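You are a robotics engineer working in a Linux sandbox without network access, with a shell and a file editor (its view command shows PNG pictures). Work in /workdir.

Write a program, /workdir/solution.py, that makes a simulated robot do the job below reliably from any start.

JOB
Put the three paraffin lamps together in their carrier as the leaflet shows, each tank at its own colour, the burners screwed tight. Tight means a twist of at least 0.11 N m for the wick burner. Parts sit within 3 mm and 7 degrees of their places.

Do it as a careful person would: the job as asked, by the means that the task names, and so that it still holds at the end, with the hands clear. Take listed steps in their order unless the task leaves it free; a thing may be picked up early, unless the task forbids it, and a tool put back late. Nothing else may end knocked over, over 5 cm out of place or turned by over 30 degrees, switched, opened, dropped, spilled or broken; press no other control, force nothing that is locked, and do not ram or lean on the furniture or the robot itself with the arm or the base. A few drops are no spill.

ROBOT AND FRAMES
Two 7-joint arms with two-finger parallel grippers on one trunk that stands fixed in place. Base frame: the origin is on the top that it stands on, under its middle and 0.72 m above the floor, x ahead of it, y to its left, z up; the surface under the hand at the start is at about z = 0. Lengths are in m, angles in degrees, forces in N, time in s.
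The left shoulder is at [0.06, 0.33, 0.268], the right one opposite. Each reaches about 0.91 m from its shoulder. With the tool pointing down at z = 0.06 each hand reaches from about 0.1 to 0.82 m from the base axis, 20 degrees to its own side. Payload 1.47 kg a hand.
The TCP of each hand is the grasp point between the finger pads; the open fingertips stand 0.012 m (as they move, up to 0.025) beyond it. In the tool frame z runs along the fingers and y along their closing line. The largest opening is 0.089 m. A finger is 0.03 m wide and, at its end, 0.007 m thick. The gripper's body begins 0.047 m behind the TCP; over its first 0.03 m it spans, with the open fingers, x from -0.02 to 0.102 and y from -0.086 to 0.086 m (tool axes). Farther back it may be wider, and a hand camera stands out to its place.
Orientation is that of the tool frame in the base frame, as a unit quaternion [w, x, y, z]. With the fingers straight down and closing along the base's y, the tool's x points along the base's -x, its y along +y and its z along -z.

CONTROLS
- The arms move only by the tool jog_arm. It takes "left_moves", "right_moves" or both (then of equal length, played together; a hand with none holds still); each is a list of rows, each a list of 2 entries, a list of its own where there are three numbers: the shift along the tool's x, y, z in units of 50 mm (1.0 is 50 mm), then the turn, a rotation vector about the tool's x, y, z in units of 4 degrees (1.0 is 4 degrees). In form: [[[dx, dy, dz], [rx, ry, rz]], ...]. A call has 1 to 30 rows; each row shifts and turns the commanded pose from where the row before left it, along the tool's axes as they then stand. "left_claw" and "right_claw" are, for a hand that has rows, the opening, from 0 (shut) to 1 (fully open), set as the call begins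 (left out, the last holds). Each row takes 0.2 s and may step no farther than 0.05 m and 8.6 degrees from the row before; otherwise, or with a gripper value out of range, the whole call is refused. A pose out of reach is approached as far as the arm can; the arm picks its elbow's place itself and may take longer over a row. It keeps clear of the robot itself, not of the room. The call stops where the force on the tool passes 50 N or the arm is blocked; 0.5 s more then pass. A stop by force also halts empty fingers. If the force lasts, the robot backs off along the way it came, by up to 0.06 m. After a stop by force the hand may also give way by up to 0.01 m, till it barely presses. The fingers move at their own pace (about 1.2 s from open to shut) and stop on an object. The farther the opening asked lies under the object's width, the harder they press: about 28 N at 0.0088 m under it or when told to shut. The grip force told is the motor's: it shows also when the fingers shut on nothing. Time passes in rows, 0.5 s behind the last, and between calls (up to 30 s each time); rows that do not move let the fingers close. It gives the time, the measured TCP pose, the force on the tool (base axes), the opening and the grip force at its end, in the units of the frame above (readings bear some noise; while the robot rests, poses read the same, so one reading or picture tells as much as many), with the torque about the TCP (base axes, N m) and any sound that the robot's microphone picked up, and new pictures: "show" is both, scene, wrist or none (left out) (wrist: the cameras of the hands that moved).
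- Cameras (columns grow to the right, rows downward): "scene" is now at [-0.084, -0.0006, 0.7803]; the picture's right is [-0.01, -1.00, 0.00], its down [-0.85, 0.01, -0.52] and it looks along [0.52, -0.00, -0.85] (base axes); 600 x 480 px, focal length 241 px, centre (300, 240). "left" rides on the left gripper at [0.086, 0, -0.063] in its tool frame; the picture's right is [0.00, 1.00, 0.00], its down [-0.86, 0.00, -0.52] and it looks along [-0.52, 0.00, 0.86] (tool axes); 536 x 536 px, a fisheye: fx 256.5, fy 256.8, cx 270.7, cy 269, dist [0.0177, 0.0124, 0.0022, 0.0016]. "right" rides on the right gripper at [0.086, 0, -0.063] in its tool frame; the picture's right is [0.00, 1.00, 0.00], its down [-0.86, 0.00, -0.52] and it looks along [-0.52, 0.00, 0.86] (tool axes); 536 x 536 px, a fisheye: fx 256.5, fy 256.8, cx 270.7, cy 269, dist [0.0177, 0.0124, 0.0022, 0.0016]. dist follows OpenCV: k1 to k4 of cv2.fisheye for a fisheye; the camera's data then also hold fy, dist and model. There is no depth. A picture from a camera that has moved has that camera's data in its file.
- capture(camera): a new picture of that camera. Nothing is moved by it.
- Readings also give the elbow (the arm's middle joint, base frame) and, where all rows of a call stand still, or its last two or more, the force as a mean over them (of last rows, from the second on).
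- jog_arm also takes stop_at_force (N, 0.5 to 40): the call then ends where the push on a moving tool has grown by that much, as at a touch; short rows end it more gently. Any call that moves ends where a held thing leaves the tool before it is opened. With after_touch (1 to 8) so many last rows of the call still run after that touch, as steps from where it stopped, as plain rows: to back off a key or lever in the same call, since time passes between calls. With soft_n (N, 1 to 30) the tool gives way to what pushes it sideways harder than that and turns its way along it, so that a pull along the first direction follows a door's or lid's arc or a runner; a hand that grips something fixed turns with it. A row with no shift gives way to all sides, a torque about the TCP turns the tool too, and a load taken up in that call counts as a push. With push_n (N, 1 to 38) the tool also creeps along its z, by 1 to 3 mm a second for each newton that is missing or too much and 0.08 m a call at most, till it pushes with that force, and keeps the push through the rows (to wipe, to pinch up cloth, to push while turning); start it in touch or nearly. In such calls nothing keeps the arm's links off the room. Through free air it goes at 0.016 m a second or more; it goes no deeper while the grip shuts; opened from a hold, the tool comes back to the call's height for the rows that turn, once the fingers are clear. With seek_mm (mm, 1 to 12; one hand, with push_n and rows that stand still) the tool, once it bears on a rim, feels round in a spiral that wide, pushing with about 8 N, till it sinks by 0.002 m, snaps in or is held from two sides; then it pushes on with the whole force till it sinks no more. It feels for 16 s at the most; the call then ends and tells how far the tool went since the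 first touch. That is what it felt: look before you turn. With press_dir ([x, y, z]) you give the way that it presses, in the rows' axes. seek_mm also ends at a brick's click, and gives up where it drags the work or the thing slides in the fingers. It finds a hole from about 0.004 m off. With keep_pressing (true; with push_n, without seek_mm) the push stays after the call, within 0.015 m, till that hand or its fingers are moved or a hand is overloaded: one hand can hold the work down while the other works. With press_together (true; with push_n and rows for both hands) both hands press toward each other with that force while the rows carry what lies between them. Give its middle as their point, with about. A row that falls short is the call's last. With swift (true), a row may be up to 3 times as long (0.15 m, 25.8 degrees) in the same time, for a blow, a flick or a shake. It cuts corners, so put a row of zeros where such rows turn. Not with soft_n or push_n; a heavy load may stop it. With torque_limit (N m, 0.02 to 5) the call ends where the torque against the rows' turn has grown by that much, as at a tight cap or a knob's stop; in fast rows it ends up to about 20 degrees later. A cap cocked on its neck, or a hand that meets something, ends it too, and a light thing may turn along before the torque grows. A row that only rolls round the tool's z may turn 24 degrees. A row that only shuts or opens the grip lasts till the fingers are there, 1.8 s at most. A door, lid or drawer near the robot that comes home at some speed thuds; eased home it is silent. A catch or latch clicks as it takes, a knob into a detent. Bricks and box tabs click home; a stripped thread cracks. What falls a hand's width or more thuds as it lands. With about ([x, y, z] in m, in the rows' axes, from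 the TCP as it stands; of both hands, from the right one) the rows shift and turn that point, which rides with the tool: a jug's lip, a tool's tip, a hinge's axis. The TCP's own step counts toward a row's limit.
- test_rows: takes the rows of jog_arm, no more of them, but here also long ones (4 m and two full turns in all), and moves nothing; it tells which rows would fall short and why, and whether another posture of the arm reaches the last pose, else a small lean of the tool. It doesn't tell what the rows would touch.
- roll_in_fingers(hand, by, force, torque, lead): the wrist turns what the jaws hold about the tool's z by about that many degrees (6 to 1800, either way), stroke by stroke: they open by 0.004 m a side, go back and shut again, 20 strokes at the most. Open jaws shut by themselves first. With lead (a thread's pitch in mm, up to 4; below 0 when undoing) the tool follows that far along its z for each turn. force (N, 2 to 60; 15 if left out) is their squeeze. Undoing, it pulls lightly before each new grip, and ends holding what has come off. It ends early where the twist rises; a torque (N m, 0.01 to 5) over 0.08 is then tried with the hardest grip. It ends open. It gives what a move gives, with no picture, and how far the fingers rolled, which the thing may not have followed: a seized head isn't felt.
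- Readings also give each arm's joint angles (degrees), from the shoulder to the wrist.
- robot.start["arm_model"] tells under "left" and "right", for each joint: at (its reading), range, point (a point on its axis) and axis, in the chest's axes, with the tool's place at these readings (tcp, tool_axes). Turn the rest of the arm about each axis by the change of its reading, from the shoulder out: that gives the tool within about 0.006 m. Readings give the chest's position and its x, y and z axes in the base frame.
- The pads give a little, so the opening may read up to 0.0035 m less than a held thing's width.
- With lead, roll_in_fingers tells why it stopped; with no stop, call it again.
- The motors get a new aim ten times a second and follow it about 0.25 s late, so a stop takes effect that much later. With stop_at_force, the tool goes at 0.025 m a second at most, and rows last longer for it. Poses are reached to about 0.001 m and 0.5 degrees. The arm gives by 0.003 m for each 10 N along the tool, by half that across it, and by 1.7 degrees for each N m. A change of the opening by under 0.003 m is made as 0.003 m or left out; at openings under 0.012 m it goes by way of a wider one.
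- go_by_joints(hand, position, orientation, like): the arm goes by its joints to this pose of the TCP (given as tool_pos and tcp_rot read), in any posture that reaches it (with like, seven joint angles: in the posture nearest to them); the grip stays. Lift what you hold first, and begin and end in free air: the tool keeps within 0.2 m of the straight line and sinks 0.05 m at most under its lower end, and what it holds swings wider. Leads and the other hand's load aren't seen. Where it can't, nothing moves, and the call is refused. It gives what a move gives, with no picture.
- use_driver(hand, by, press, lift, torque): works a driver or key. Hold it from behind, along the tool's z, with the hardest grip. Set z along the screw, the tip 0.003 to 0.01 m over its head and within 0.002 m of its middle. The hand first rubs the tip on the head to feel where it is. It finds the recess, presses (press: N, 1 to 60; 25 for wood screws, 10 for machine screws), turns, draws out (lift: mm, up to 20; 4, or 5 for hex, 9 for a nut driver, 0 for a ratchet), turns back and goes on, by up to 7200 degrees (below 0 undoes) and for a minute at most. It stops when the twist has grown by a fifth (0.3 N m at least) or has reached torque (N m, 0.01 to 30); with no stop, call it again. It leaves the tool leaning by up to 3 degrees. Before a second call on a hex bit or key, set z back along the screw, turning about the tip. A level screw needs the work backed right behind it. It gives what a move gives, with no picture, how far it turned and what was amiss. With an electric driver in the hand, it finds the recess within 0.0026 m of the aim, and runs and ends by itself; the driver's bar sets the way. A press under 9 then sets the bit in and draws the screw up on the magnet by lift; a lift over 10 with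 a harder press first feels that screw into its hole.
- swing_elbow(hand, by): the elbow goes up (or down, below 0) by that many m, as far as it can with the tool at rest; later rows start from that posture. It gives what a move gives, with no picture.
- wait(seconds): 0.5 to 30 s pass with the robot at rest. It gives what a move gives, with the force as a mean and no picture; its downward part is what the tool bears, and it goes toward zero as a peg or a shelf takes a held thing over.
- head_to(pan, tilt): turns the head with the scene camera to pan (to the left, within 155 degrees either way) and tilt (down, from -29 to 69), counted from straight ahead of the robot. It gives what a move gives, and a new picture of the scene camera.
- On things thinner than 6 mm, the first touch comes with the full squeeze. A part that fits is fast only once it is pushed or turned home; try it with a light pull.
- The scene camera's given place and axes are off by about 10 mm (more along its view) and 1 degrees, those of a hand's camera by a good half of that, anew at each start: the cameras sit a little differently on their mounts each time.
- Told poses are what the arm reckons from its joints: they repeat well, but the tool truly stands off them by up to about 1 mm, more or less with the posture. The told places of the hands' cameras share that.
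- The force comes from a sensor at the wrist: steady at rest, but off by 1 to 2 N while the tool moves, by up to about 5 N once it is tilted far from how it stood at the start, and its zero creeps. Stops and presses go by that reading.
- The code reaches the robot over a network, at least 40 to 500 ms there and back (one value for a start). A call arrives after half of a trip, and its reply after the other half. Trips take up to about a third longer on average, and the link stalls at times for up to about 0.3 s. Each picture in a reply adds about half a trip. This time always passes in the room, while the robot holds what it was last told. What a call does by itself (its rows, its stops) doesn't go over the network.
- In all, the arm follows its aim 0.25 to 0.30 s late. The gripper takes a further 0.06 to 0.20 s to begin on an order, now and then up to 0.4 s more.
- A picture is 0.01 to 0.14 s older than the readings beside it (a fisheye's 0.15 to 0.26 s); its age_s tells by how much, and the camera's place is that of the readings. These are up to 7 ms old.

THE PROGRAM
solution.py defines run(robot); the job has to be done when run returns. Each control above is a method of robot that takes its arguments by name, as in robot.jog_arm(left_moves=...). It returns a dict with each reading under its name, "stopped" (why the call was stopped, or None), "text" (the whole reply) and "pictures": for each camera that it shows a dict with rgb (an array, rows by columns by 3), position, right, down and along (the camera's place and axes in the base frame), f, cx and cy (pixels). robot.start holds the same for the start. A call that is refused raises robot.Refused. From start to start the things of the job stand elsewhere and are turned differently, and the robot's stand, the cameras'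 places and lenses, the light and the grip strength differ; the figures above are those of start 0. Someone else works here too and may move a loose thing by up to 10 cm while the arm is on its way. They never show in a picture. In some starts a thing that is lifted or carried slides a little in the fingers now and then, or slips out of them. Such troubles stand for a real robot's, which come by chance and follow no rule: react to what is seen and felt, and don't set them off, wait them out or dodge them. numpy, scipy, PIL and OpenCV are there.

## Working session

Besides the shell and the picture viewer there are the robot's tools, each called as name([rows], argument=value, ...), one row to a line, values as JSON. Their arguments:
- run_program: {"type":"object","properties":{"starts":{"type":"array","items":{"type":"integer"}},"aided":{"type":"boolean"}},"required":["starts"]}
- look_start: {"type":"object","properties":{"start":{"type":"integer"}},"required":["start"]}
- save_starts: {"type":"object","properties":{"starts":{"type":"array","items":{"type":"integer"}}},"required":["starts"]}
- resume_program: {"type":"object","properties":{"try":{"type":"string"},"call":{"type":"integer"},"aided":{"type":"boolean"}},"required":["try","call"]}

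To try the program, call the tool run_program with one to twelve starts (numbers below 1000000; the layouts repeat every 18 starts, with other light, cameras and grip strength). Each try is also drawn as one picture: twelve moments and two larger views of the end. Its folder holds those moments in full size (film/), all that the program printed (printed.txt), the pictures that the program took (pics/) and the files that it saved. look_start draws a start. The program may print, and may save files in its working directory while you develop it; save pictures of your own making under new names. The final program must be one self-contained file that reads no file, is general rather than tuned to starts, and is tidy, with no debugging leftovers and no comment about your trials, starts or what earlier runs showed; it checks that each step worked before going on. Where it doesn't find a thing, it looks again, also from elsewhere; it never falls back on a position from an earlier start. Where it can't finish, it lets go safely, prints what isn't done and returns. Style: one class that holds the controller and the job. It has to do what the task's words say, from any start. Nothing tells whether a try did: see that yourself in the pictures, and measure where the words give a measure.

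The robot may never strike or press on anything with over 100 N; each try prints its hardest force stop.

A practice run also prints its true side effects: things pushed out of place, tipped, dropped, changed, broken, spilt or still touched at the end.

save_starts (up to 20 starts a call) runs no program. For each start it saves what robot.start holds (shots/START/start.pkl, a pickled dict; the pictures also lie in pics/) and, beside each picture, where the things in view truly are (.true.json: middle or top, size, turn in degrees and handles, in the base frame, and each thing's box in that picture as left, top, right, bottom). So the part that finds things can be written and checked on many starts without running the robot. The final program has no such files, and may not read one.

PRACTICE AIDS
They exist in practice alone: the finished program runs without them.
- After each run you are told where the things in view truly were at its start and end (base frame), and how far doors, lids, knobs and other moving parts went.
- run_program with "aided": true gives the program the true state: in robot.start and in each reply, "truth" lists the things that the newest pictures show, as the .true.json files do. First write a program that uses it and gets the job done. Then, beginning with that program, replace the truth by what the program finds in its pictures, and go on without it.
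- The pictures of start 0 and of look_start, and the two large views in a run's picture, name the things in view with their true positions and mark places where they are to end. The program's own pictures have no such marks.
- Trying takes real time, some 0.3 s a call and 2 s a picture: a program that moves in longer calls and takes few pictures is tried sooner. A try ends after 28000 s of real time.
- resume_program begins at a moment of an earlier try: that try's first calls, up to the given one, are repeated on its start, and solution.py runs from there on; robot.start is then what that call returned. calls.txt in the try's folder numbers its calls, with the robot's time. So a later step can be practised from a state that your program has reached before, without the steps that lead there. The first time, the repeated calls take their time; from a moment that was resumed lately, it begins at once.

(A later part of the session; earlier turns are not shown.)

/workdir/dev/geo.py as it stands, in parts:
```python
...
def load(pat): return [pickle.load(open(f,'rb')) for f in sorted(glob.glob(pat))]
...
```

run_program(starts=[7,15,132,1016,1023,1045,1032,1030,1057,12,1041,1022], aided=true)

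```text
start 7: the program ran to its end; ended at 619 s after 233 calls; force stops 0; side effects: none; picture: runs/026_start7/film.png
truly, at the start (base frame, m): lamp carrier middle [0.31, -0.085, 0.026], turned -90.0 degrees; red lamp tank middle [0.387, 0.425, 0.023], turned -20.0 degrees; flame dome middle [0.357, -0.582, 0.013], turned 3.0 degrees; glass chimney middle [0.147, -0.593, 0.048], turned 3.0 degrees; reflector middle [0.261, -0.487, 0.055], turned -90.0 degrees; green lamp tank middle [0.492, 0.35, 0.029], turned 144.0 degrees; flame dome middle [0.437, -0.4, 0.021], turned -130.0 degrees; glass chimney middle [0.35, -0.403, 0.056], turned -90.0 degrees; reflector middle [0.349, -0.487, 0.055], turned -90.0 degrees; blue lamp tank middle [0.284, 0.336, 0.031], turned -170.0 degrees; flame dome middle [0.395, -0.285, 0.013], turned 83.0 degrees; glass chimney middle [0.628, -0.537, 0.048], turned 27.0 degrees; reflector middle [0.437, -0.487, 0.055], turned -90.0 degrees; wick burner middle [0.262, 0.193, 0.041], turned -90.0 degrees; wick burner middle [0.35, 0.193, 0.041], turned -90.0 degrees; wick burner middle [0.507, 0.138, 0.016], turned -32.0 degrees
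truly, at the end (base frame, m): lamp carrier middle [0.31, -0.085, 0.026], turned -90.0 degrees; red lamp tank middle [0.387, 0.425, 0.023], turned -20.0 degrees; flame dome middle [0.357, -0.582, 0.013], turned 3.0 degrees; glass chimney middle [0.147, -0.593, 0.048], turned 3.0 degrees; reflector middle [0.261, -0.487, 0.055], turned -90.0 degrees; green lamp tank middle [0.492, 0.35, 0.029], turned 144.0 degrees; flame dome middle [0.437, -0.4, 0.021], turned -130.0 degrees; glass chimney middle [0.306, -0.181, 0.119], turned -43.0 degrees; reflector middle [0.349, -0.487, 0.055], turned -90.0 degrees; blue lamp tank middle [0.311, -0.181, 0.037], turned -91.0 degrees; flame dome middle [0.305, -0.18, 0.084], turned 79.0 degrees; glass chimney middle [0.628, -0.537, 0.048], turned 27.0 degrees; reflector middle [0.335, -0.181, 0.082], turned -91.0 degrees; wick burner middle [0.306, -0.181, 0.063], turned -131.0 degrees; wick burner middle [0.35, 0.193, 0.041], turned -90.0 degrees; wick burner middle [0.507, 0.138, 0.016], turned -32.0 degrees
Giving up: experiment over
Not done: chimney of the blue lamp
real 2457 sim 618.6 calls 233 RETAKE 87 blue burner; MISSED 106 dome; SEARCH 111 {'dome': 1}; -> 115 {}; swung 170 chimney 3; swung 193 chimney 6; rim 229 chimney 30

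start 15: the program ran to its end; ended at 598 s after 219 calls; force stops 0; side effects: none; picture: runs/026_start15/film.png
truly, at the start (base frame, m): lamp carrier middle [0.26, -0.185, 0.026], turned -90.0 degrees; red lamp tank middle [0.27, 0.241, 0.031], turned 51.0 degrees; flame dome middle [0.363, -0.431, 0.021], turned -110.0 degrees; glass chimney middle [0.463, -0.708, 0.048], turned -15.0 degrees; reflector middle [0.211, -0.587, 0.055], turned -90.0 degrees; green lamp tank middle [0.517, 0.169, 0.023], turned -168.0 degrees; flame dome middle [0.398, -0.706, 0.013], turned 37.0 degrees; glass chimney middle [0.3, -0.503, 0.056], turned -90.0 degrees; reflector middle [0.299, -0.587, 0.055], turned -90.0 degrees; blue lamp tank middle [0.075, 0.178, 0.023], turned -8.0 degrees; flame dome middle [0.141, -0.586, 0.013], turned 58.0 degrees; glass chimney middle [0.194, -0.674, 0.048], turned -70.0 degrees; reflector middle [0.387, -0.587, 0.055], turned -90.0 degrees; wick burner middle [0.212, 0.093, 0.041], turned -90.0 degrees; wick burner middle [0.3, 0.093, 0.041], turned -90.0 degrees; wick burner middle [0.346, 0.139, 0.024], turned -176.0 degrees
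truly, at the end (base frame, m): lamp carrier middle [0.259, -0.185, 0.026], turned -90.0 degrees; red lamp tank middle [0.261, -0.089, 0.037], turned -90.0 degrees; flame dome middle [0.257, -0.089, 0.084], turned -16.0 degrees; glass chimney middle [0.463, -0.708, 0.048], turned -15.0 degrees; reflector middle [0.285, -0.089, 0.082], turned 90.0 degrees; green lamp tank middle [0.517, 0.169, 0.023], turned -168.0 degrees; flame dome middle [0.398, -0.706, 0.013], turned 37.0 degrees; glass chimney middle [0.256, -0.088, 0.119], turned -4.0 degrees; reflector middle [0.298, -0.587, 0.055], turned -90.0 degrees; blue lamp tank middle [0.075, 0.178, 0.023], turned -8.0 degrees; flame dome middle [0.141, -0.586, 0.013], turned 58.0 degrees; glass chimney middle [0.194, -0.674, 0.048], turned -70.0 degrees; reflector middle [0.386, -0.587, 0.055], turned -90.0 degrees; wick burner middle [0.256, -0.089, 0.063], turned -107.0 degrees; wick burner middle [0.3, 0.093, 0.041], turned -90.0 degrees; wick burner middle [0.346, 0.142, 0.024], turned 166.0 degrees
Giving up: experiment over
Not done: chimney of the red lamp
real 2438 sim 598.1 calls 219 rim 215 chimney 27

start 132: the program ran to its end; ended at 620 s after 221 calls; force stops 0; side effects: none; picture: runs/026_start132/film.png
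truly, at the start (base frame, m): lamp carrier middle [0.26, -0.085, 0.026], turned -90.0 degrees; red lamp tank middle [0.315, 0.325, 0.031], turned -92.0 degrees; flame dome middle [0.201, -0.644, 0.013], turned -40.0 degrees; glass chimney middle [0.119, -0.618, 0.048], turned -169.0 degrees; reflector middle [0.211, -0.487, 0.055], turned -90.0 degrees; green lamp tank middle [0.457, 0.313, 0.028], turned -26.0 degrees; flame dome middle [0.466, -0.598, 0.013], turned -36.0 degrees; glass chimney middle [0.3, -0.403, 0.056], turned -90.0 degrees; reflector middle [0.299, -0.487, 0.055], turned -90.0 degrees; blue lamp tank middle [0.227, 0.328, 0.031], turned -92.0 degrees; flame dome middle [0.349, -0.209, 0.013], turned 168.0 degrees; glass chimney middle [0.567, -0.443, 0.048], turned 47.0 degrees; reflector middle [0.387, -0.487, 0.055], turned -90.0 degrees; wick burner middle [0.223, 0.228, 0.041], turned -92.0 degrees; wick burner middle [0.372, 0.113, 0.016], turned 11.0 degrees; wick burner middle [0.399, 0.222, 0.041], turned -92.0 degrees
truly, at the end (base frame, m): lamp carrier middle [0.259, -0.085, 0.026], turned -91.0 degrees; red lamp tank middle [0.315, 0.325, 0.031], turned -92.0 degrees; flame dome middle [0.201, -0.644, 0.013], turned -40.0 degrees; glass chimney middle [0.119, -0.618, 0.048], turned -169.0 degrees; reflector middle [0.291, -0.085, 0.082], turned 89.0 degrees; green lamp tank middle [0.261, -0.085, 0.037], turned -91.0 degrees; flame dome middle [0.257, -0.085, 0.084], turned 52.0 degrees; glass chimney middle [0.257, -0.084, 0.119], turned -44.0 degrees; reflector middle [0.298, -0.487, 0.055], turned -90.0 degrees; blue lamp tank middle [0.227, 0.328, 0.031], turned -92.0 degrees; flame dome middle [0.373, -0.154, 0.013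], turned 169.0 degrees; glass chimney middle [0.567, -0.443, 0.048], turned 47.0 degrees; reflector middle [0.386, -0.487, 0.055], turned -90.0 degrees; wick burner middle [0.223, 0.228, 0.041], turned -92.0 degrees; wick burner middle [0.372, 0.113, 0.016], turned 11.0 degrees; wick burner middle [0.256, -0.085, 0.063], turned -129.0 degrees
Giving up: experiment over
Not done: chimney of the green lamp
real 2450 sim 619.5 calls 221 MISSED 95 dome; rim 217 chimney 29

start 1016: the program ran to its end; ended at 692 s after 275 calls; force stops 0; side effects: lamp glass is still touched; picture: runs/026_start1016/film.png
truly, at the start (base frame, m): lamp carrier middle [0.26, -0.035, 0.026], turned -90.0 degrees; red lamp tank middle [0.301, 0.343, 0.031], turned -90.0 degrees; flame dome middle [0.2, -0.548, 0.013], turned -79.0 degrees; glass chimney middle [0.532, -0.401, 0.048], turned 100.0 degrees; reflector middle [0.211, -0.437, 0.055], turned -90.0 degrees; green lamp tank middle [0.452, 0.343, 0.027], turned -108.0 degrees; flame dome middle [0.338, -0.284, 0.021], turned 57.0 degrees; glass chimney middle [0.3, -0.353, 0.056], turned -90.0 degrees; reflector middle [0.299, -0.437, 0.055], turned -90.0 degrees; blue lamp tank middle [0.209, 0.39, 0.031], turned 92.0 degrees; glass chimney middle [0.53, -0.327, 0.048], turned 112.0 degrees; reflector middle [0.387, -0.437, 0.055], turned -90.0 degrees; wick burner middle [0.184, 0.293, 0.024], turned 33.0 degrees; wick burner middle [0.329, 0.133, 0.016], turned -170.0 degrees; wick burner middle [0.388, 0.243, 0.041], turned -90.0 degrees; night lamp leaflet middle [0.485, -0.035, 0.133], turned -90.0 degrees
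truly, at the end (base frame, m): lamp carrier middle [0.26, -0.035, 0.026], turned -90.0 degrees; red lamp tank middle [0.301, 0.343, 0.031], turned -90.0 degrees; flame dome middle [0.256, -0.13, 0.084], turned 17.0 degrees; glass chimney middle [0.532, -0.401, 0.048], turned 100.0 degrees; reflector middle [0.291, -0.13, 0.082], turned 90.0 degrees; green lamp tank middle [0.452, 0.343, 0.027], turned -108.0 degrees; flame dome middle [0.373, -0.343, 0.021], turned 59.0 degrees; glass chimney middle [0.299, -0.353, 0.056], turned -90.0 degrees; reflector middle [0.298, -0.437, 0.055], turned -90.0 degrees; blue lamp tank middle [0.262, -0.13, 0.037], turned -90.0 degrees; flame dome middle [0.456, -0.504, 0.013], turned 146.0 degrees; glass chimney middle [0.486, -0.349, 0.501], turned 117.0 degrees; reflector middle [0.386, -0.437, 0.055], turned -90.0 degrees; wick burner middle [0.184, 0.293, 0.024], turned 33.0 degrees; wick burner middle [0.329, 0.133, 0.016], turned -170.0 degrees; wick burner middle [0.256, -0.13, 0.063], turned -146.0 degrees
Giving up: experiment over
Not done: chimney of the blue lamp
real 2557 sim 692.4 calls 275 MISSED 109 dome; tipped 169; RETAKE 169 blue reflector; SEARCH 183 {'dome': 1}; -> 188 {}; rim 271 chimney 8

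start 1023: the program ran to its end; ended at 541 s after 217 calls; force stops 0; side effects: lamp glass is still touched; picture: runs/026_start1023/film.png
truly, at the start (base frame, m): lamp carrier middle [0.26, -0.185, 0.026], turned -90.0 degrees; red lamp tank middle [0.27, 0.241, 0.031], turned 51.0 degrees; flame dome middle [0.363, -0.431, 0.021], turned -110.0 degrees; glass chimney middle [0.463, -0.708, 0.048], turned -15.0 degrees; reflector middle [0.211, -0.587, 0.055], turned -90.0 degrees; green lamp tank middle [0.517, 0.169, 0.023], turned -168.0 degrees; flame dome middle [0.398, -0.706, 0.013], turned 37.0 degrees; glass chimney middle [0.3, -0.503, 0.056], turned -90.0 degrees; reflector middle [0.299, -0.587, 0.055], turned -90.0 degrees; blue lamp tank middle [0.075, 0.178, 0.023], turned -8.0 degrees; flame dome middle [0.141, -0.586, 0.013], turned 58.0 degrees; glass chimney middle [0.194, -0.674, 0.048], turned -70.0 degrees; reflector middle [0.387, -0.587, 0.055], turned -90.0 degrees; wick burner middle [0.212, 0.093, 0.041], turned -90.0 degrees; wick burner middle [0.3, 0.093, 0.041], turned -90.0 degrees; wick burner middle [0.346, 0.139, 0.024], turned -176.0 degrees
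truly, at the end (base frame, m): lamp carrier middle [0.26, -0.185, 0.026], turned -90.0 degrees; red lamp tank middle [0.27, 0.241, 0.031], turned 51.0 degrees; flame dome middle [0.257, -0.185, 0.084], turned -74.0 degrees; glass chimney middle [0.463, -0.708, 0.048], turned -15.0 degrees; reflector middle [0.285, -0.188, 0.083], turned -89.0 degrees; green lamp tank middle [0.262, -0.185, 0.037], turned -90.0 degrees; flame dome middle [0.398, -0.706, 0.013], turned 37.0 degrees; glass chimney middle [0.486, -0.349, 0.492], turned -33.0 degrees; reflector middle [0.297, -0.587, 0.055], turned -90.0 degrees; blue lamp tank middle [0.075, 0.178, 0.023], turned -8.0 degrees; flame dome middle [0.141, -0.586, 0.013], turned 58.0 degrees; glass chimney middle [0.194, -0.674, 0.048], turned -70.0 degrees; reflector middle [0.385, -0.587, 0.055], turned -90.0 degrees; wick burner middle [0.256, -0.185, 0.063], turned -107.0 degrees; wick burner middle [0.3, 0.093, 0.041], turned -90.0 degrees; wick burner middle [0.346, 0.142, 0.024], turned 166.0 degrees
Giving up: experiment over
Not done: chimney of the green lamp
real 2298 sim 540.8 calls 217 rim 214 chimney 19

start 1045: the program ran to its end; ended at 714 s after 271 calls; force stops 0; side effects: none; picture: runs/026_start1045/film.png
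truly, at the start (base frame, m): lamp carrier middle [0.31, -0.035, 0.026], turned -90.0 degrees; red lamp tank middle [0.49, 0.471, 0.023], turned -101.0 degrees; flame dome middle [0.599, -0.292, 0.013], turned 150.0 degrees; glass chimney middle [0.426, -0.341, 0.056], turned 165.0 degrees; reflector middle [0.261, -0.437, 0.055], turned -90.0 degrees; green lamp tank middle [0.488, 0.362, 0.029], turned 29.0 degrees; flame dome middle [0.162, -0.457, 0.013], turned 163.0 degrees; glass chimney middle [0.35, -0.353, 0.056], turned -90.0 degrees; reflector middle [0.349, -0.437, 0.055], turned -90.0 degrees; blue lamp tank middle [0.239, 0.33, 0.031], turned -28.0 degrees; flame dome middle [0.173, -0.355, 0.013], turned 162.0 degrees; glass chimney middle [0.27, -0.568, 0.048], turned 150.0 degrees; reflector middle [0.437, -0.437, 0.055], turned -90.0 degrees; wick burner middle [0.262, 0.243, 0.041], turned -90.0 degrees; wick burner middle [0.341, 0.293, 0.024], turned 66.0 degrees; wick burner middle [0.491, 0.232, 0.019], turned -129.0 degrees
truly, at the end (base frame, m): lamp carrier middle [0.31, -0.035, 0.026], turned -90.0 degrees; red lamp tank middle [0.311, 0.062, 0.037], turned -90.0 degrees; flame dome middle [0.624, -0.392, 0.013], turned 131.0 degrees; glass chimney middle [0.307, 0.061, 0.119], turned -137.0 degrees; reflector middle [0.261, -0.437, 0.055], turned -90.0 degrees; green lamp tank middle [0.488, 0.362, 0.029], turned 29.0 degrees; flame dome middle [0.221, -0.53, 0.013], turned 149.0 degrees; glass chimney middle [0.35, -0.353, 0.056], turned -90.0 degrees; reflector middle [0.341, 0.062, 0.082], turned -90.0 degrees; blue lamp tank middle [0.239, 0.33, 0.031], turned -28.0 degrees; flame dome middle [0.306, 0.062, 0.084], turned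 -169.0 degrees; glass chimney middle [0.27, -0.568, 0.048], turned 150.0 degrees; reflector middle [0.437, -0.437, 0.055], turned -90.0 degrees; wick burner middle [0.306, 0.062, 0.063], turned -90.0 degrees; wick burner middle [0.341, 0.292, 0.024], turned 66.0 degrees; wick burner middle [0.491, 0.232, 0.019], turned -129.0 degrees
Giving up: experiment over
Not done: chimney of the red lamp
real 2558 sim 713.5 calls 271 MISSED 142 dome; SEARCH 168 {'dome': 1}; -> 173 {}; rim 267 chimney 21

start 1032: the program ran to its end; ended at 631 s after 219 calls; force stops 1, the hardest at 58 N; side effects: lamp glass is still touched; picture: runs/026_start1032/film.png
truly, at the start (base frame, m): lamp carrier middle [0.26, -0.085, 0.026], turned -90.0 degrees; red lamp tank middle [0.315, 0.325, 0.031], turned -92.0 degrees; flame dome middle [0.201, -0.644, 0.013], turned -40.0 degrees; glass chimney middle [0.119, -0.618, 0.048], turned -169.0 degrees; reflector middle [0.211, -0.487, 0.055], turned -90.0 degrees; green lamp tank middle [0.457, 0.313, 0.028], turned -26.0 degrees; flame dome middle [0.466, -0.598, 0.013], turned -36.0 degrees; glass chimney middle [0.3, -0.403, 0.056], turned -90.0 degrees; reflector middle [0.299, -0.487, 0.055], turned -90.0 degrees; blue lamp tank middle [0.227, 0.328, 0.031], turned -92.0 degrees; flame dome middle [0.349, -0.208, 0.013], turned 168.0 degrees; glass chimney middle [0.567, -0.443, 0.048], turned 47.0 degrees; reflector middle [0.387, -0.487, 0.055], turned -90.0 degrees; wick burner middle [0.223, 0.228, 0.041], turned -92.0 degrees; wick burner middle [0.372, 0.113, 0.016], turned 11.0 degrees; wick burner middle [0.399, 0.222, 0.041], turned -92.0 degrees
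truly, at the end (base frame, m): lamp carrier middle [0.26, -0.084, 0.026], turned -90.0 degrees; red lamp tank middle [0.315, 0.325, 0.031], turned -92.0 degrees; flame dome middle [0.201, -0.644, 0.013], turned -40.0 degrees; glass chimney middle [0.119, -0.618, 0.048], turned -169.0 degrees; reflector middle [0.291, -0.18, 0.082], turned -90.0 degrees; green lamp tank middle [0.457, 0.313, 0.028], turned -26.0 degrees; flame dome middle [0.466, -0.598, 0.013], turned -36.0 degrees; glass chimney middle [0.486, -0.351, 0.499], turned -59.0 degrees; reflector middle [0.299, -0.487, 0.055], turned -90.0 degrees; blue lamp tank middle [0.261, -0.18, 0.037], turned -90.0 degrees; flame dome middle [0.256, -0.18, 0.084], turned 166.0 degrees; glass chimney middle [0.567, -0.443, 0.048], turned 47.0 degrees; reflector middle [0.387, -0.487, 0.055], turned -90.0 degrees; wick burner middle [0.223, 0.228, 0.041], turned -92.0 degrees; wick burner middle [0.372, 0.113, 0.016], turned 11.0 degrees; wick burner middle [0.256, -0.18, 0.063], turned -152.0 degrees
Giving up: experiment over
Not done: chimney of the blue lamp
real 2628 sim 631.0 calls 219 NOROUTE 2 right; rim 216 chimney 16

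start 1030: the program ran to its end; ended at 557 s after 223 calls; force stops 0; side effects: lamp glass is still touched; picture: runs/026_start1030/film.png
truly, at the start (base frame, m): lamp carrier middle [0.26, 0.015, 0.026], turned -90.0 degrees; red lamp tank middle [0.325, 0.41, 0.031], turned -92.0 degrees; flame dome middle [0.195, -0.538, 0.013], turned -89.0 degrees; glass chimney middle [0.212, -0.303, 0.056], turned -90.0 degrees; reflector middle [0.211, -0.387, 0.055], turned -90.0 degrees; green lamp tank middle [0.45, 0.398, 0.031], turned 17.0 degrees; flame dome middle [0.569, -0.3, 0.013], turned 16.0 degrees; glass chimney middle [0.3, -0.303, 0.056], turned -90.0 degrees; reflector middle [0.299, -0.387, 0.055], turned -90.0 degrees; blue lamp tank middle [0.246, 0.418, 0.031], turned -168.0 degrees; flame dome middle [0.359, -0.075, 0.013], turned -20.0 degrees; glass chimney middle [0.499, -0.481, 0.048], turned 0.0 degrees; reflector middle [0.387, -0.387, 0.055], turned -90.0 degrees; wick burner middle [0.233, 0.314, 0.041], turned -92.0 degrees; wick burner middle [0.321, 0.311, 0.041], turned -92.0 degrees; wick burner middle [0.348, 0.224, 0.016], turned 109.0 degrees
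truly, at the end (base frame, m): lamp carrier middle [0.26, 0.015, 0.026], turned -90.0 degrees; red lamp tank middle [0.325, 0.41, 0.031], turned -92.0 degrees; flame dome middle [0.195, -0.538, 0.013], turned -89.0 degrees; glass chimney middle [0.211, -0.303, 0.056], turned -90.0 degrees; reflector middle [0.286, 0.012, 0.083], turned 90.0 degrees; green lamp tank middle [0.262, 0.014, 0.037], turned -90.0 degrees; flame dome middle [0.569, -0.3, 0.013], turned 16.0 degrees; glass chimney middle [0.486, -0.347, 0.494], turned -101.0 degrees; reflector middle [0.298, -0.387, 0.055], turned -90.0 degrees; blue lamp tank middle [0.246, 0.418, 0.031], turned -168.0 degrees; flame dome middle [0.257, 0.013, 0.084], turned -51.0 degrees; glass chimney middle [0.499, -0.481, 0.048], turned 0.0 degrees; reflector middle [0.385, -0.387, 0.055], turned -90.0 degrees; wick burner middle [0.257, 0.014, 0.063], turned -111.0 degrees; wick burner middle [0.321, 0.311, 0.041], turned -92.0 degrees; wick burner middle [0.348, 0.224, 0.016], turned 109.0 degrees
truly, parts that move: left curtain slides from 0 (shut) to 566 (open) mm: 480.9 at the start, 480.9 to 480.9 on the way, 480.9 at the end
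Giving up: experiment over
Not done: chimney of the green lamp
real 2331 sim 557.2 calls 223 RETAKE 87 green burner; swung 159 chimney 5; rim 219 chimney 21

start 1057: the program ran to its end; ended at 619 s after 234 calls; force stops 0; side effects: none; picture: runs/026_start1057/film.png
truly, at the start (base frame, m): lamp carrier middle [0.26, 0.115, 0.026], turned -90.0 degrees; red lamp tank middle [0.299, 0.513, 0.031], turned -92.0 degrees; flame dome middle [0.44, -0.145, 0.017], turned 89.0 degrees; glass chimney middle [0.334, -0.38, 0.048], turned 125.0 degrees; reflector middle [0.211, -0.287, 0.055], turned -90.0 degrees; green lamp tank middle [0.413, 0.486, 0.031], turned 100.0 degrees; flame dome middle [0.266, -0.102, 0.017], turned -160.0 degrees; glass chimney middle [0.3, -0.203, 0.056], turned -90.0 degrees; reflector middle [0.299, -0.287, 0.055], turned -90.0 degrees; blue lamp tank middle [0.158, 0.555, 0.029], turned 157.0 degrees; flame dome middle [0.35, -0.073, 0.013], turned 175.0 degrees; glass chimney middle [0.537, -0.214, 0.02], turned -87.0 degrees; reflector middle [0.387, -0.287, 0.055], turned -90.0 degrees; wick burner middle [0.207, 0.415, 0.041], turned -92.0 degrees; wick burner middle [0.276, 0.361, 0.019], turned 169.0 degrees; wick burner middle [0.432, 0.369, 0.019], turned -83.0 degrees
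truly, at the end (base frame, m): lamp carrier middle [0.26, 0.115, 0.026], turned -90.0 degrees; red lamp tank middle [0.261, 0.212, 0.037], turned -90.0 degrees; flame dome middle [0.44, -0.145, 0.017], turned 89.0 degrees; glass chimney middle [0.334, -0.38, 0.048], turned 125.0 degrees; reflector middle [0.291, 0.212, 0.082], turned 90.0 degrees; green lamp tank middle [0.413, 0.486, 0.031], turned 100.0 degrees; flame dome middle [0.255, 0.212, 0.084], turned -161.0 degrees; glass chimney middle [0.256, 0.213, 0.119], turned 20.0 degrees; reflector middle [0.299, -0.287, 0.055], turned -90.0 degrees; blue lamp tank middle [0.158, 0.555, 0.029], turned 157.0 degrees; flame dome middle [0.35, -0.073, 0.013], turned 175.0 degrees; glass chimney middle [0.537, -0.214, 0.02], turned -87.0 degrees; reflector middle [0.387, -0.287, 0.055], turned -90.0 degrees; wick burner middle [0.256, 0.212, 0.063], turned -128.0 degrees; wick burner middle [0.276, 0.361, 0.019], turned 169.0 degrees; wick burner middle [0.432, 0.369, 0.019], turned -83.0 degrees
Giving up: experiment over
Not done: chimney of the red lamp
real 2528 sim 619.2 calls 234 RETAKE 85 red burner; rim 229 chimney 31

start 12: the program ran to its end; ended at 744 s after 251 calls; force stops 0; side effects: none; picture: runs/026_start12/film.png
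truly, at the start (base frame, m): lamp carrier middle [0.26, 0.115, 0.026], turned -90.0 degrees; red lamp tank middle [0.301, 0.496, 0.031], turned -90.0 degrees; flame dome middle [0.265, -0.145, 0.021], turned -171.0 degrees; glass chimney middle [0.555, -0.279, 0.048], turned -37.0 degrees; reflector middle [0.211, -0.287, 0.055], turned -90.0 degrees; green lamp tank middle [0.448, 0.504, 0.028], turned -22.0 degrees; flame dome middle [0.356, -0.226, 0.021], turned -127.0 degrees; glass chimney middle [0.3, -0.203, 0.056], turned -90.0 degrees; reflector middle [0.299, -0.287, 0.055], turned -90.0 degrees; blue lamp tank middle [0.199, 0.513, 0.031], turned 31.0 degrees; flame dome middle [0.179, -0.404, 0.013], turned -99.0 degrees; glass chimney middle [0.065, -0.222, 0.048], turned 175.0 degrees; reflector middle [0.387, -0.287, 0.055], turned -90.0 degrees; wick burner middle [0.2, 0.443, 0.024], turned -114.0 degrees; wick burner middle [0.294, 0.441, 0.024], turned -108.0 degrees; wick burner middle [0.454, 0.414, 0.016], turned 75.0 degrees
truly, at the end (base frame, m): lamp carrier middle [0.26, 0.115, 0.026], turned -90.0 degrees; red lamp tank middle [0.262, 0.212, 0.037], turned -90.0 degrees; flame dome middle [0.256, 0.212, 0.084], turned -135.0 degrees; glass chimney middle [0.555, -0.279, 0.048], turned -37.0 degrees; reflector middle [0.291, 0.211, 0.082], turned 90.0 degrees; green lamp tank middle [0.447, 0.505, 0.028], turned -23.0 degrees; flame dome middle [0.356, -0.226, 0.021], turned -127.0 degrees; glass chimney middle [0.256, 0.212, 0.119], turned 20.0 degrees; reflector middle [0.299, -0.287, 0.055], turned -90.0 degrees; blue lamp tank middle [0.197, 0.514, 0.031], turned 32.0 degrees; flame dome middle [0.179, -0.404, 0.013], turned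 -99.0 degrees; glass chimney middle [0.065, -0.222, 0.048], turned 175.0 degrees; reflector middle [0.387, -0.287, 0.055], turned -90.0 degrees; wick burner middle [0.256, 0.212, 0.063], turned -47.0 degrees; wick burner middle [0.292, 0.442, 0.024], turned -108.0 degrees; wick burner middle [0.453, 0.453, 0.016], turned 39.0 degrees
Giving up: experiment over
Not done: chimney of the red lamp
real 2764 sim 743.5 calls 251 NOPLAN 75 burner; NOPLAN 75 burner; NOPLAN 80 burner; NOPLAN 80 burner; NOPLAN 85 burner; PUSH 85 burner; SEARCH 90 {'burner': 1}; -> 94 {}; RETAKE 108 red burner; rim 246 chimney 31

start 1041: the program ran to its end; ended at 619 s after 214 calls; force stops 0; side effects: none; picture: runs/026_start1041/film.png
truly, at the start (base frame, m): lamp carrier middle [0.26, -0.185, 0.026], turned -90.0 degrees; red lamp tank middle [0.27, 0.241, 0.031], turned 51.0 degrees; flame dome middle [0.363, -0.431, 0.021], turned -110.0 degrees; glass chimney middle [0.463, -0.708, 0.048], turned -15.0 degrees; reflector middle [0.211, -0.587, 0.055], turned -90.0 degrees; green lamp tank middle [0.517, 0.169, 0.023], turned -168.0 degrees; flame dome middle [0.398, -0.706, 0.013], turned 37.0 degrees; glass chimney middle [0.3, -0.503, 0.056], turned -90.0 degrees; reflector middle [0.299, -0.587, 0.055], turned -90.0 degrees; blue lamp tank middle [0.075, 0.178, 0.023], turned -8.0 degrees; flame dome middle [0.141, -0.586, 0.013], turned 58.0 degrees; glass chimney middle [0.194, -0.674, 0.048], turned -70.0 degrees; reflector middle [0.387, -0.587, 0.055], turned -90.0 degrees; wick burner middle [0.212, 0.093, 0.041], turned -90.0 degrees; wick burner middle [0.3, 0.093, 0.041], turned -90.0 degrees; wick burner middle [0.346, 0.139, 0.024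], turned -176.0 degrees
truly, at the end (base frame, m): lamp carrier middle [0.261, -0.185, 0.026], turned -91.0 degrees; red lamp tank middle [0.27, 0.241, 0.031], turned 51.0 degrees; flame dome middle [0.258, -0.185, 0.084], turned -77.0 degrees; glass chimney middle [0.463, -0.708, 0.048], turned -15.0 degrees; reflector middle [0.211, -0.587, 0.055], turned -90.0 degrees; green lamp tank middle [0.263, -0.185, 0.037], turned -91.0 degrees; flame dome middle [0.398, -0.706, 0.013], turned 37.0 degrees; glass chimney middle [0.258, -0.185, 0.119], turned -24.0 degrees; reflector middle [0.299, -0.587, 0.055], turned -90.0 degrees; blue lamp tank middle [0.075, 0.178, 0.023], turned -8.0 degrees; flame dome middle [0.141, -0.586, 0.013], turned 58.0 degrees; glass chimney middle [0.194, -0.674, 0.048], turned -70.0 degrees; reflector middle [0.286, -0.185, 0.082], turned -91.0 degrees; wick burner middle [0.257, -0.185, 0.063], turned -108.0 degrees; wick burner middle [0.3, 0.093, 0.041], turned -90.0 degrees; wick burner middle [0.346, 0.142, 0.024], turned 166.0 degrees
Giving up: experiment over
Not done: chimney of the green lamp
real 2493 sim 618.4 calls 214 rim 210 chimney 27

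start 1022: the program ran to its end; ended at 592 s after 219 calls; force stops 0; side effects: none; picture: runs/026_start1022/film.png
truly, at the start (base frame, m): lamp carrier middle [0.31, -0.035, 0.026], turned -90.0 degrees; red lamp tank middle [0.358, 0.468, 0.023], turned 131.0 degrees; flame dome middle [0.571, -0.363, 0.013], turned -124.0 degrees; glass chimney middle [0.599, -0.529, 0.048], turned 37.0 degrees; reflector middle [0.261, -0.437, 0.055], turned -90.0 degrees; green lamp tank middle [0.49, 0.416, 0.027], turned 71.0 degrees; flame dome middle [0.184, -0.386, 0.013], turned -76.0 degrees; glass chimney middle [0.35, -0.353, 0.056], turned -90.0 degrees; reflector middle [0.349, -0.437, 0.055], turned -90.0 degrees; blue lamp tank middle [0.237, 0.337, 0.031], turned -84.0 degrees; flame dome middle [0.371, -0.556, 0.013], turned 122.0 degrees; glass chimney middle [0.525, -0.449, 0.048], turned 126.0 degrees; reflector middle [0.437, -0.437, 0.055], turned -90.0 degrees; wick burner middle [0.262, 0.243, 0.041], turned -90.0 degrees; wick burner middle [0.378, 0.293, 0.024], turned 161.0 degrees; wick burner middle [0.492, 0.201, 0.016], turned -49.0 degrees
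truly, at the end (base frame, m): lamp carrier middle [0.31, -0.035, 0.026], turned -90.0 degrees; red lamp tank middle [0.358, 0.468, 0.023], turned 131.0 degrees; flame dome middle [0.307, -0.035, 0.084], turned -76.0 degrees; glass chimney middle [0.599, -0.529, 0.048], turned 37.0 degrees; reflector middle [0.342, -0.035, 0.082], turned -90.0 degrees; green lamp tank middle [0.312, -0.035, 0.037], turned -90.0 degrees; flame dome middle [0.184, -0.386, 0.013], turned -76.0 degrees; glass chimney middle [0.307, -0.036, 0.119], turned -44.0 degrees; reflector middle [0.349, -0.437, 0.055], turned -90.0 degrees; blue lamp tank middle [0.237, 0.337, 0.031], turned -84.0 degrees; flame dome middle [0.371, -0.556, 0.013], turned 122.0 degrees; glass chimney middle [0.525, -0.449, 0.048], turned 126.0 degrees; reflector middle [0.437, -0.437, 0.055], turned -90.0 degrees; wick burner middle [0.307, -0.035, 0.063], turned -110.0 degrees; wick burner middle [0.378, 0.293, 0.024], turned 161.0 degrees; wick burner middle [0.492, 0.201, 0.016], turned -49.0 degrees
Giving up: experiment over
Not done: chimney of the green lamp
real 2394 sim 591.9 calls 219 rim 215 chimney 22
```

```bash
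cd /workdir; cat > /tmp/s1.py <<'E'
import pickle,glob,numpy as np
np.set_printoptions(precision=1,suppress=True,linewidth=200)
for f in sorted(glob.glob('/workdir/runs/026_*/trials.pkl')):
    print(f.split('/')[-2])
    for o in pickle.load(open(f,'rb')):
        b,a=o['before'],o['after']
        d=lambda k:(np.array(a[k][0])-b[k][0])[:2]*1e3 if k in a and k in b else None
        slip=((np.array(a['chimney'][0])-o['t1'][:3,3])-(np.array(b['chimney'][0])-o['t0'][:3,3]))*1e3
        print('  ',o['variant'],[None if g is None else round(g*1e3,1) for g in o['gaps']],'t%.0f'%o['took'],'mv',(o['tools'][-1]-o['tools'][0])[:2,3]*1e3,'tank',d('tank'),'slip',slip,'tilt',b['chimney'][1],a['chimney'][1],'refl',b.get('reflector',(0,-1))[1],a.get('reflector',(0,-1))[1],'F',o['F'][-1:],[ (t[0] or '')[:34] for t in o['texts']])
E
python3 /tmp/s1.py | cut -c1-215 | head -90
```

```text
026_start1016
   A [np.float64(1.3)] t0 mv [0. 0.] tank [0. 0.] slip [ 0.4 -0.8  0.6] tilt 0 2 refl 1 1 F [] []
   B [np.float64(19.0), np.float64(0.8)] t3 mv [ 1.  -0.3] tank [0. 0.] slip [-1.4  0.1  1. ] tilt 2 1 refl 2 2 F [[-0.1, -0.4, 0.9]] ['stopped in row 1 (right hand): it ']
   A [np.float64(0.8)] t0 mv [0. 0.] tank [0. 0.] slip [ 0.1 -0.3  0.2] tilt 1 1 refl 2 2 F [] []
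   D [np.float64(18.8), np.float64(0.9)] t5 mv [0.4 0.1] tank [0. 0.] slip [ 0.2  0.7 -0.8] tilt 1 1 refl 2 3 F [[0.6, -1.4, 5.9]] ['']
   A [np.float64(18.0), np.float64(0.6)] t20 mv [ 2.7 -0.7] tank [ 0. -1.] slip [-0.3  1.7  1. ] tilt 1 1 refl 3 5 F [[-1.1, 1.3, 4.0]] ['']
   B [np.float64(0.3)] t0 mv [0. 0.] tank [0. 0.] slip [-0.1  0.3 -0.2] tilt 1 0 refl 5 5 F [] []
   A [np.float64(22.6), np.float64(0.8)] t7 mv [ 1.4 -1. ] tank [0. 1.] slip [-1.2  0.5  0.2] tilt 0 2 refl 5 5 F [[0.3, -0.2, 1.0]] ['stopped in row 1 (right hand): it ']
   D [np.float64(17.7), np.float64(0.4)] t5 mv [-0.3  0.3] tank [0. 0.] slip [ 2.1  0.7 -0.3] tilt 2 1 refl 5 5 F [[1.3, -0.7, 4.1]] ['']
   A [np.float64(6.3), np.float64(0.5)] t8 mv [-0.2  4.1] tank [1. 1.] slip [ 0.9 -0.2 -0. ] tilt 1 3 refl 5 5 F [[0.3, -0.1, 0.3]] ['stopped in row 1 (right hand): it ']
   B [np.float64(17.8), np.float64(-0.0)] t3 mv [0.5 0.3] tank [-1. -2.] slip [ 0.   1.9 -0.9] tilt 3 0 refl 5 5 F [[0.3, -0.4, 0.4]] ['stopped in row 1 (right hand): it ']
   C [np.float64(0.2)] t0 mv [0. 0.] tank [0. 0.] slip [-0.5  0.1  0.4] tilt 0 1 refl 5 5 F [] []
   D [np.float64(17.9), np.float64(-0.4)] t5 mv [ 0.3 -0.1] tank [0. 1.] slip [ 0.  -0.4  0. ] tilt 1 0 refl 5 5 F [[0.0, -0.8, 6.1]] ['']
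026_start1022
   B [np.float64(1.7)] t0 mv [0. 0.] tank [0. 0.] slip [-0.4 -1.2  0.7] tilt 0 3 refl 0 0 F [] []
   A [np.float64(23.8), np.float64(1.0)] t20 mv [-3.1 -1. ] tank [0. 0.] slip [-0.3  1.   0.6] tilt 3 1 refl 0 5 F [[1.6, 0.5, 1.7]] ['']
   D [np.float64(5.9), np.float64(1.8)] t5 mv [0.2 0.1] tank [ 0. -1.] slip [ 0.  -1.9  0.4] tilt 2 3 refl 0 0 F [[0.6, -0.4, 3.8]] ['']
   A [np.float64(19.3), np.float64(0.4)] t20 mv [-1.3  0. ] tank [0. 1.] slip [1.  0.4 1.8] tilt 3 1 refl 0 5 F [[2.9, -1.1, 4.1]] ['']
   B [np.float64(19.0), np.float64(7.4), np.float64(1.2)] t8 mv [-0.5 -0.6] tank [0. 0.] slip [-1.3  1.1  1. ] tilt 1 2 refl 5 5 F [[0.4, -0.7, 1.1]] ['stopped in row 1 (right hand): it ', 'stopped in row 1 (right h
   A [np.float64(23.7), np.float64(6.9), np.float64(1.3)] t12 mv [5.5 1. ] tank [0. 0.] slip [-0.9 -0.2  0. ] tilt 2 2 refl 5 5 F [[0.2, -0.2, 0.4]] ['stopped in row 1 (right hand): it ', 'stopped in row 1 (right ha
   D [np.float64(18.8), np.float64(6.1), np.float64(5.8)] t9 mv [ 0.3 -0.3] tank [1. 0.] slip [0.5 0.9 0.5] tilt 2 1 refl 5 5 F [[0.1, -0.4, 5.4]] ['', '']
   A [np.float64(23.1), np.float64(1.3)] t9 mv [-2.6  0.5] tank [-1.  0.] slip [ 0.5 -2.8  0.1] tilt 1 3 refl 5 5 F [[0.4, -0.3, 0.9]] ['stopped in row 1 (right hand): it ']
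   A [np.float64(23.2), np.float64(1.4)] t8 mv [-2.5  0.7] tank [0. 0.] slip [-0.9  0.6 -0.3] tilt 3 0 refl 5 5 F [[0.0, -0.2, 0.4]] ['stopped in row 1 (right hand): it ']
   B [np.float64(1.7)] t0 mv [0. 0.] tank [0. 0.] slip [-2.  -0.2  0. ] tilt 0 2 refl 5 5 F [] []
   C [np.float64(7.4), np.float64(1.4)] t3 mv [0.3 0.3] tank [ 0. -1.] slip [ 0.9  0.2 -0.3] tilt 2 1 refl 5 5 F [[1.1, 0.0, 0.9]] ['stopped in row 10 (right hand): th']
   D [np.float64(7.6), np.float64(1.5)] t5 mv [0.4 0.4] tank [2. 1.] slip [ 0.4 -0.5 -0.2] tilt 1 0 refl 5 5 F [[-1.0, -0.4, 5.3]] ['']
026_start1023
   A [np.float64(0.5)] t0 mv [0. 0.] tank [-1.  0.] slip [-0.2  0.1 -0.6] tilt 0 0 refl 0 5 F [] []
   B [np.float64(0.5)] t0 mv [0. 0.] tank [0. 0.] slip [-0.3 -0.7  0.3] tilt 0 0 refl 5 5 F [] []
   A [np.float64(22.5), np.float64(0.6)] t6 mv [-0.7 -0.3] tank [1. 0.] slip [-1.2 -0.1 -0.2] tilt 0 1 refl 5 5 F [[-0.9, 0.0, 0.4]] ['stopped in row 1 (right hand): it ']
   D [np.float64(0.5)] t0 mv [0. 0.] tank [-1.  0.] slip [ 0.7 -0.3 -0.4] tilt 1 0 refl 5 5 F [] []
   A [np.float64(0.5)] t0 mv [0. 0.] tank [ 0. -1.] slip [-0.8 -0.6 -0.6] tilt 0 0 refl 5 5 F [] []
   B [np.float64(18.3), np.float64(0.3)] t4 mv [-1.4  0. ] tank [1. 0.] slip [-0.2  0.4  0.3] tilt 0 1 refl 5 5 F [[-0.9, -0.2, 0.6]] ['stopped in row 1 (right hand): it ']
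   A [np.float64(18.1), np.float64(0.4)] t7 mv [2.2 1. ] tank [-1.  0.] slip [-0.5  0.  -0.3] tilt 1 1 refl 5 5 F [[-0.6, 0.0, 1.0]] ['stopped in row 1 (right hand): it ']
   D [np.float64(18.0), np.float64(17.1), np.float64(16.1)] t9 mv [2.3 0.8] tank [0. 0.] slip [ 1.8  0.4 -0.3] tilt 1 2 refl 5 5 F [[0.8, 1.0, 4.5]] ['', '']
   A [np.float64(18.1), np.float64(0.1)] t5 mv [-0.9  1. ] tank [0. 0.] slip [-0.4 -0.8 -0.1] tilt 2 0 refl 5 5 F [[-0.8, -0.3, 1.0]] ['stopped in row 1 (right hand): it ']
   B [np.float64(17.7), np.float64(-1.8)] t18 mv [-0.6  6.1] tank [0. 1.] slip [-0.7 -2.1  2.8] tilt 0 4 refl 5 5 F [[-2.2, -2.3, 9.7]] ['']
   C [np.float64(17.8), np.float64(0.2)] t4 mv [0.3 0.5] tank [0. 1.] slip [-0.3  3.6  0.1] tilt 4 2 refl 5 5 F [[-0.8, -0.1, 0.6]] ['stopped in row 19 (right hand): th']
   D [np.float64(17.7), np.float64(17.4), np.float64(17.4)] t9 mv [0.8 0.2] tank [1. 0.] slip [-0.8 -0.9  0.4] tilt 2 1 refl 5 5 F [[-1.5, 0.6, 5.4]] ['', '']
026_start1030
   A [np.float64(0.9)] t0 mv [0. 0.] tank [0. 0.] slip [ 0.4  0.  -0.9] tilt 0 0 refl 0 0 F [] []
   B [np.float64(18.2), np.float64(13.3), np.float64(-0.2)] t22 mv [ 0.  -3.3] tank [-1.  1.] slip [-0.9  1.8  2.2] tilt 0 5 refl 0 5 F [[0.1, -0.1, 1.1]] ['', 'stopped in row 1 (right hand): it ']
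   A [np.float64(5.4), np.float64(0.0)] t18 mv [-1.3 -0.4] tank [2. 0.] slip [ 0.5 -2.5  0.7] tilt 5 2 refl 5 5 F [[1.0, 0.1, 2.9]] ['']
   D [np.float64(0.0)] t0 mv [0. 0.] tank [0. 0.] slip [-0.6 -1.1 -0.6] tilt 3 1 refl 5 5 F [] []
   A [np.float64(7.0), np.float64(-0.6)] t6 mv [1.3 2.3] tank [0. 0.] slip [ 0.6 -1.9  0.1] tilt 3 0 refl 5 5 F [[0.0, -0.2, 0.3]] ['stopped in row 1 (right hand): it ']
   B [np.float64(21.9), np.float64(-1.1)] t9 mv [0.3 3.1] tank [0. 1.] slip [-1.  -0.2  1.5] tilt 0 2 refl 5 5 F [[-0.2, -0.4, 0.5]] ['stopped in row 1 (right hand): it ']
   A [np.float64(17.6), np.float64(0.0)] t6 mv [-0.1  3. ] tank [0. 1.] slip [ 0.3  0.5 -1. ] tilt 2 1 refl 5 5 F [[-0.1, 0.1, 0.3]] ['stopped in row 1 (right hand): it ']
   D [np.float64(18.1), np.float64(0.7)] t5 mv [ 0.5 -1. ] tank [0. 0.] slip [ 1.3  1.3 -0.3] tilt 1 3 refl 5 5 F [[-1.1, 0.6, 5.7]] ['']
   A [np.float64(18.5), np.float64(0.4)] t5 mv [0.6 0.5] tank [1. 0.] slip [-1.3 -0.9  0.2] tilt 3 2 refl 5 5 F [[-0.2, 0.1, 0.4]] ['stopped in row 1 (right hand): it ']
   B [np.float64(21.6), np.float64(0.4)] t5 mv [-0.4  2.2] tank [0. 1.] slip [0.5 0.2 0.4] tilt 2 1 refl 5 5 F [[-0.2, 0.0, 0.7]] ['stopped in row 1 (right hand): it ']
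   C [np.float64(0.3)] t0 mv [0. 0.] tank [0. 0.] slip [-0.1  0.2  0.1] tilt 1 1 refl 5 5 F [] []
   D [np.float64(22.5), np.float64(0.4)] t5 mv [ 0.6 -1.5] tank [ 2. -1.] slip [-0.6  0.3  0.3] tilt 2 2 refl 5 5 F [[-2.0, 0.9, 5.8]] ['']
026_start1032
   B [np.float64(18.8), np.float64(0.4)] t4 mv [0.9 0.1] tank [1. 1.] slip [-0.1 -0.5  1.3] tilt 0 1 refl 0 5 F [[-0.5, -0.1, 0.5]] ['stopped in row 1 (right hand): it ']
   A [np.float64(17.3), np.float64(-0.6)] t19 mv [ 0.9 -1.7] tank [-1.  0.] slip [0.  0.6 0.6] tilt 1 0 refl 5 5 F [[0.5, -0.1, 2.8]] ['']
   D [np.float64(0.6)] t0 mv [0. 0.] tank [ 0. -1.] slip [ 0.4 -1.  -0. ] tilt 0 0 refl 5 5 F [] []
   A [np.float64(17.8), np.float64(0.7)] t20 mv [-1.3  1.1] tank [1. 2.] slip [-0.1 -0.7  0.3] tilt 0 1 refl 5 5 F [[0.5, -2.0, 3.5]] ['']
   B [np.float64(6.0), np.float64(0.4)] t6 mv [-2.2 -1.8] tank [ 0. -1.] slip [1.3 0.8 0.9] tilt 1 1 refl 5 5 F [[-0.8, -0.3, 1.3]] ['stopped in row 1 (right hand): it ']
   A [np.float64(17.9), np.float64(5.7), np.float64(0.2)] t22 mv [-1.9  1.6] tank [1. 2.] slip [-0.3 -0.6  0.9] tilt 1 1 refl 5 5 F [[0.2, -0.7, 3.0]] ['stopped in row 1 (right hand): it ', '']
   D [np.float64(17.4), np.float64(-0.1)] t5 mv [0.8 0.7] tank [ 1. -1.] slip [ 0.5  0.1 -0.4] tilt 1 1 refl 5 5 F [[-2.1, 0.4, 6.4]] ['']
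   A [np.float64(5.2), np.float64(-0.3)] t18 mv [3.4 0. ] tank [1. 0.] slip [ 0.1 -0.1  1.4] tilt 1 2 refl 5 6 F [[-3.0, 1.3, 4.1]] ['']
   A [np.float64(18.7), np.float64(0.8)] t5 mv [ 0.3 -0.6] tank [-2.  0.] slip [-0.5  0.5  0.5] tilt 1 1 refl 5 5 F [[-0.2, -0.2, 0.6]] ['stopped in row 1 (right hand): it ']
   B [np.float64(17.8), np.float64(0.1)] t18 mv [-3.6  3.8] tank [0. 2.] slip [ 1.1 -2.   1.1] tilt 1 5 refl 5 5 F [[-1.8, -3.2, 9.5]] ['']
   C [np.float64(26.3), np.float64(15.1), np.float64(6.5)] t6 mv [0.2 0. ] tank [ 0. -1.] slip [-2.4  3.4  0.9] tilt 5 5 refl 5 5 F [[-0.9, -1.0, 0.7]] ['stopped in row 12 (right hand): th', 'stopped in row 12 (righ
   D [np.float64(25.5), np.float64(3.3)] t5 mv [-0.5 -0.4] tank [0. 1.] slip [ 1.  -1.3 -0.3] tilt 5 1 refl 5 4 F [[0.4, -0.6, -0.3]] ['']
026_start1041
   B [np.float64(0.5)] t0 mv [0. 0.] tank [0. 0.] slip [-0.3  0.7  0. ] tilt 0 0 refl 0 5 F [] []
   A [np.float64(17.8), np.float64(-0.5)] t19 mv [ 1.3 -1.9] tank [1. 0.] slip [0.5 0.1 0.6] tilt 0 0 refl 5 5 F [[-0.1, 0.7, 3.1]] ['']
   D [np.float64(17.5), np.float64(16.8), np.float64(-0.3)] t10 mv [0.8 0.3] tank [-1.  0.] slip [ 0.8 -0.7 -0.4] tilt 0 1 refl 5 5 F [[1.8, -0.5, 5.6]] ['', '']
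   A [np.float64(17.5), np.float64(0.0)] t7 mv [ 0.3 -1.2] tank [0. 0.] slip [ 0.3  0.8 -0.3] tilt 1 1 refl 5 5 F [[-0.5, 0.6, 0.8]] ['stopped in row 1 (right hand): it ']
   B [np.float64(-0.5)] t0 mv [0. 0.] tank [0. 0.] slip [0.6 0.  1.1] tilt 1 1 refl 5 5 F [] []
   A [np.float64(6.9), np.float64(-0.4)] t14 mv [0.1 4.1] tank [1. 0.] slip [ 1.1 -0.3  0.8] tilt 1 2 refl 5 5 F [[0.2, 0.2, 0.7]] ['stopped in row 1 (right hand): it ']
   D [np.float64(17.6), np.float64(-0.4)] t5 mv [ 0.2 -0.4] tank [0. 0.] slip [-0.6 -0.3 -0.4] tilt 2 1 refl 5 5 F [[0.0, -0.3, 5.7]] ['']
   A [np.float64(-0.1)] t0 mv [0. 0.] tank [-1.  0.] slip [-0.1  0.2 -0.2] tilt 2 1 refl 5 5 F [] []
   A [np.float64(22.7), np.float64(-0.2)] t13 mv [-2.6 -0.5] tank [0. 0.] slip [ 2.2 -0.8  0.5] tilt 2 3 refl 5 5 F [[0.1, 0.1, 0.7]] ['stopped in row 1 (right hand): it ']
   B [np.float64(17.7), np.float64(0.1)] t7 mv [ 0.4 -1.9] tank [0. 0.] slip [-1.7  0.8  0.9] tilt 3 2 refl 5 5 F [[-0.1, 0.4, 0.7]] ['stopped in row 1 (right hand): it ']
   C [np.float64(5.7), np.float64(4.4), np.float64(-0.1)] t5 mv [0.  0.4] tank [0. 0.] slip [-0.3 -0.5  0.7] tilt 2 2 refl 5 5 F [[0.4, 0.4, 0.8]] ['stopped in row 7 (right hand): the', 'stopped in row 10 (right han
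   D [np.float64(17.6), np.float64(0.1)] t5 mv [0.1 0.3] tank [0. 0.] slip [ 0.  -0.1 -1. ] tilt 2 1 refl 5 5 F [[0.3, 0.4, 4.0]] ['']
026_start1045
   B [np.float64(0.7)] t0 mv [0. 0.] tank [1. 0.] slip [-0.8  1.  -0.6] tilt 0 0 refl 1 1 F [] []
   A [np.float64(17.9), np.float64(0.2)] t20 mv [ 0.3 -2.3] tank [0. 1.] slip [0.  0.3 0.5] tilt 1 1 refl 1 5 F [[-0.3, 1.5, 3.4]] ['']
   D [np.float64(-0.2)] t0 mv [0. 0.] tank [0. 0.] slip [ 0.2 -0.1 -0.1] tilt 2 1 refl 5 5 F [] []
   A [np.float64(-0.3)] t0 mv [0. 0.] tank [0. 0.] slip [-0.  -1.2  0. ] tilt 1 1 refl 5 5 F [] []
   B [np.float64(16.9), np.float64(-1.3)] t18 mv [-6.1  2. ] tank [0. 0.] slip [ 2.8 -1.8  1.4] tilt 1 4 refl 5 4 F [[3.1, -0.9, 9.0]] ['']
   A [np.float64(0.7)] t0 mv [0. 0.] tank [1. 0.] slip [ 0.1  0.2 -0.2] tilt 4 4 refl 5 5 F [] []
   D [np.float64(18.4), np.float64(0.2)] t5 mv [0.5 0.5] tank [0. 0.] slip [-1.2  1.  -0.1] tilt 4 2 refl 5 5 F [[0.0, 0.0, 5.0]] ['']
   A [np.float64(0.5)] t0 mv [0. 0.] tank [1. 0.] slip [ 0.1 -1.3 -0.3] tilt 2 3 refl 5 5 F [] []
   A [np.float64(0.5)] t0 mv [0. 0.] tank [1. 0.] slip [ 0.4  0.2 -0.1] tilt 3 2 refl 5 5 F [] []
   B [np.float64(0.5)] t0 mv [0. 0.] tank [-2.  0.] slip [-0.3 -1.3  0.3] tilt 2 3 refl 0 0 F [] []
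   C [np.float64(0.5)] t0 mv [0. 0.] tank [0. 0.] slip [0.3 0.4 0.3] tilt 3 2 refl 0 0 F [] []
```

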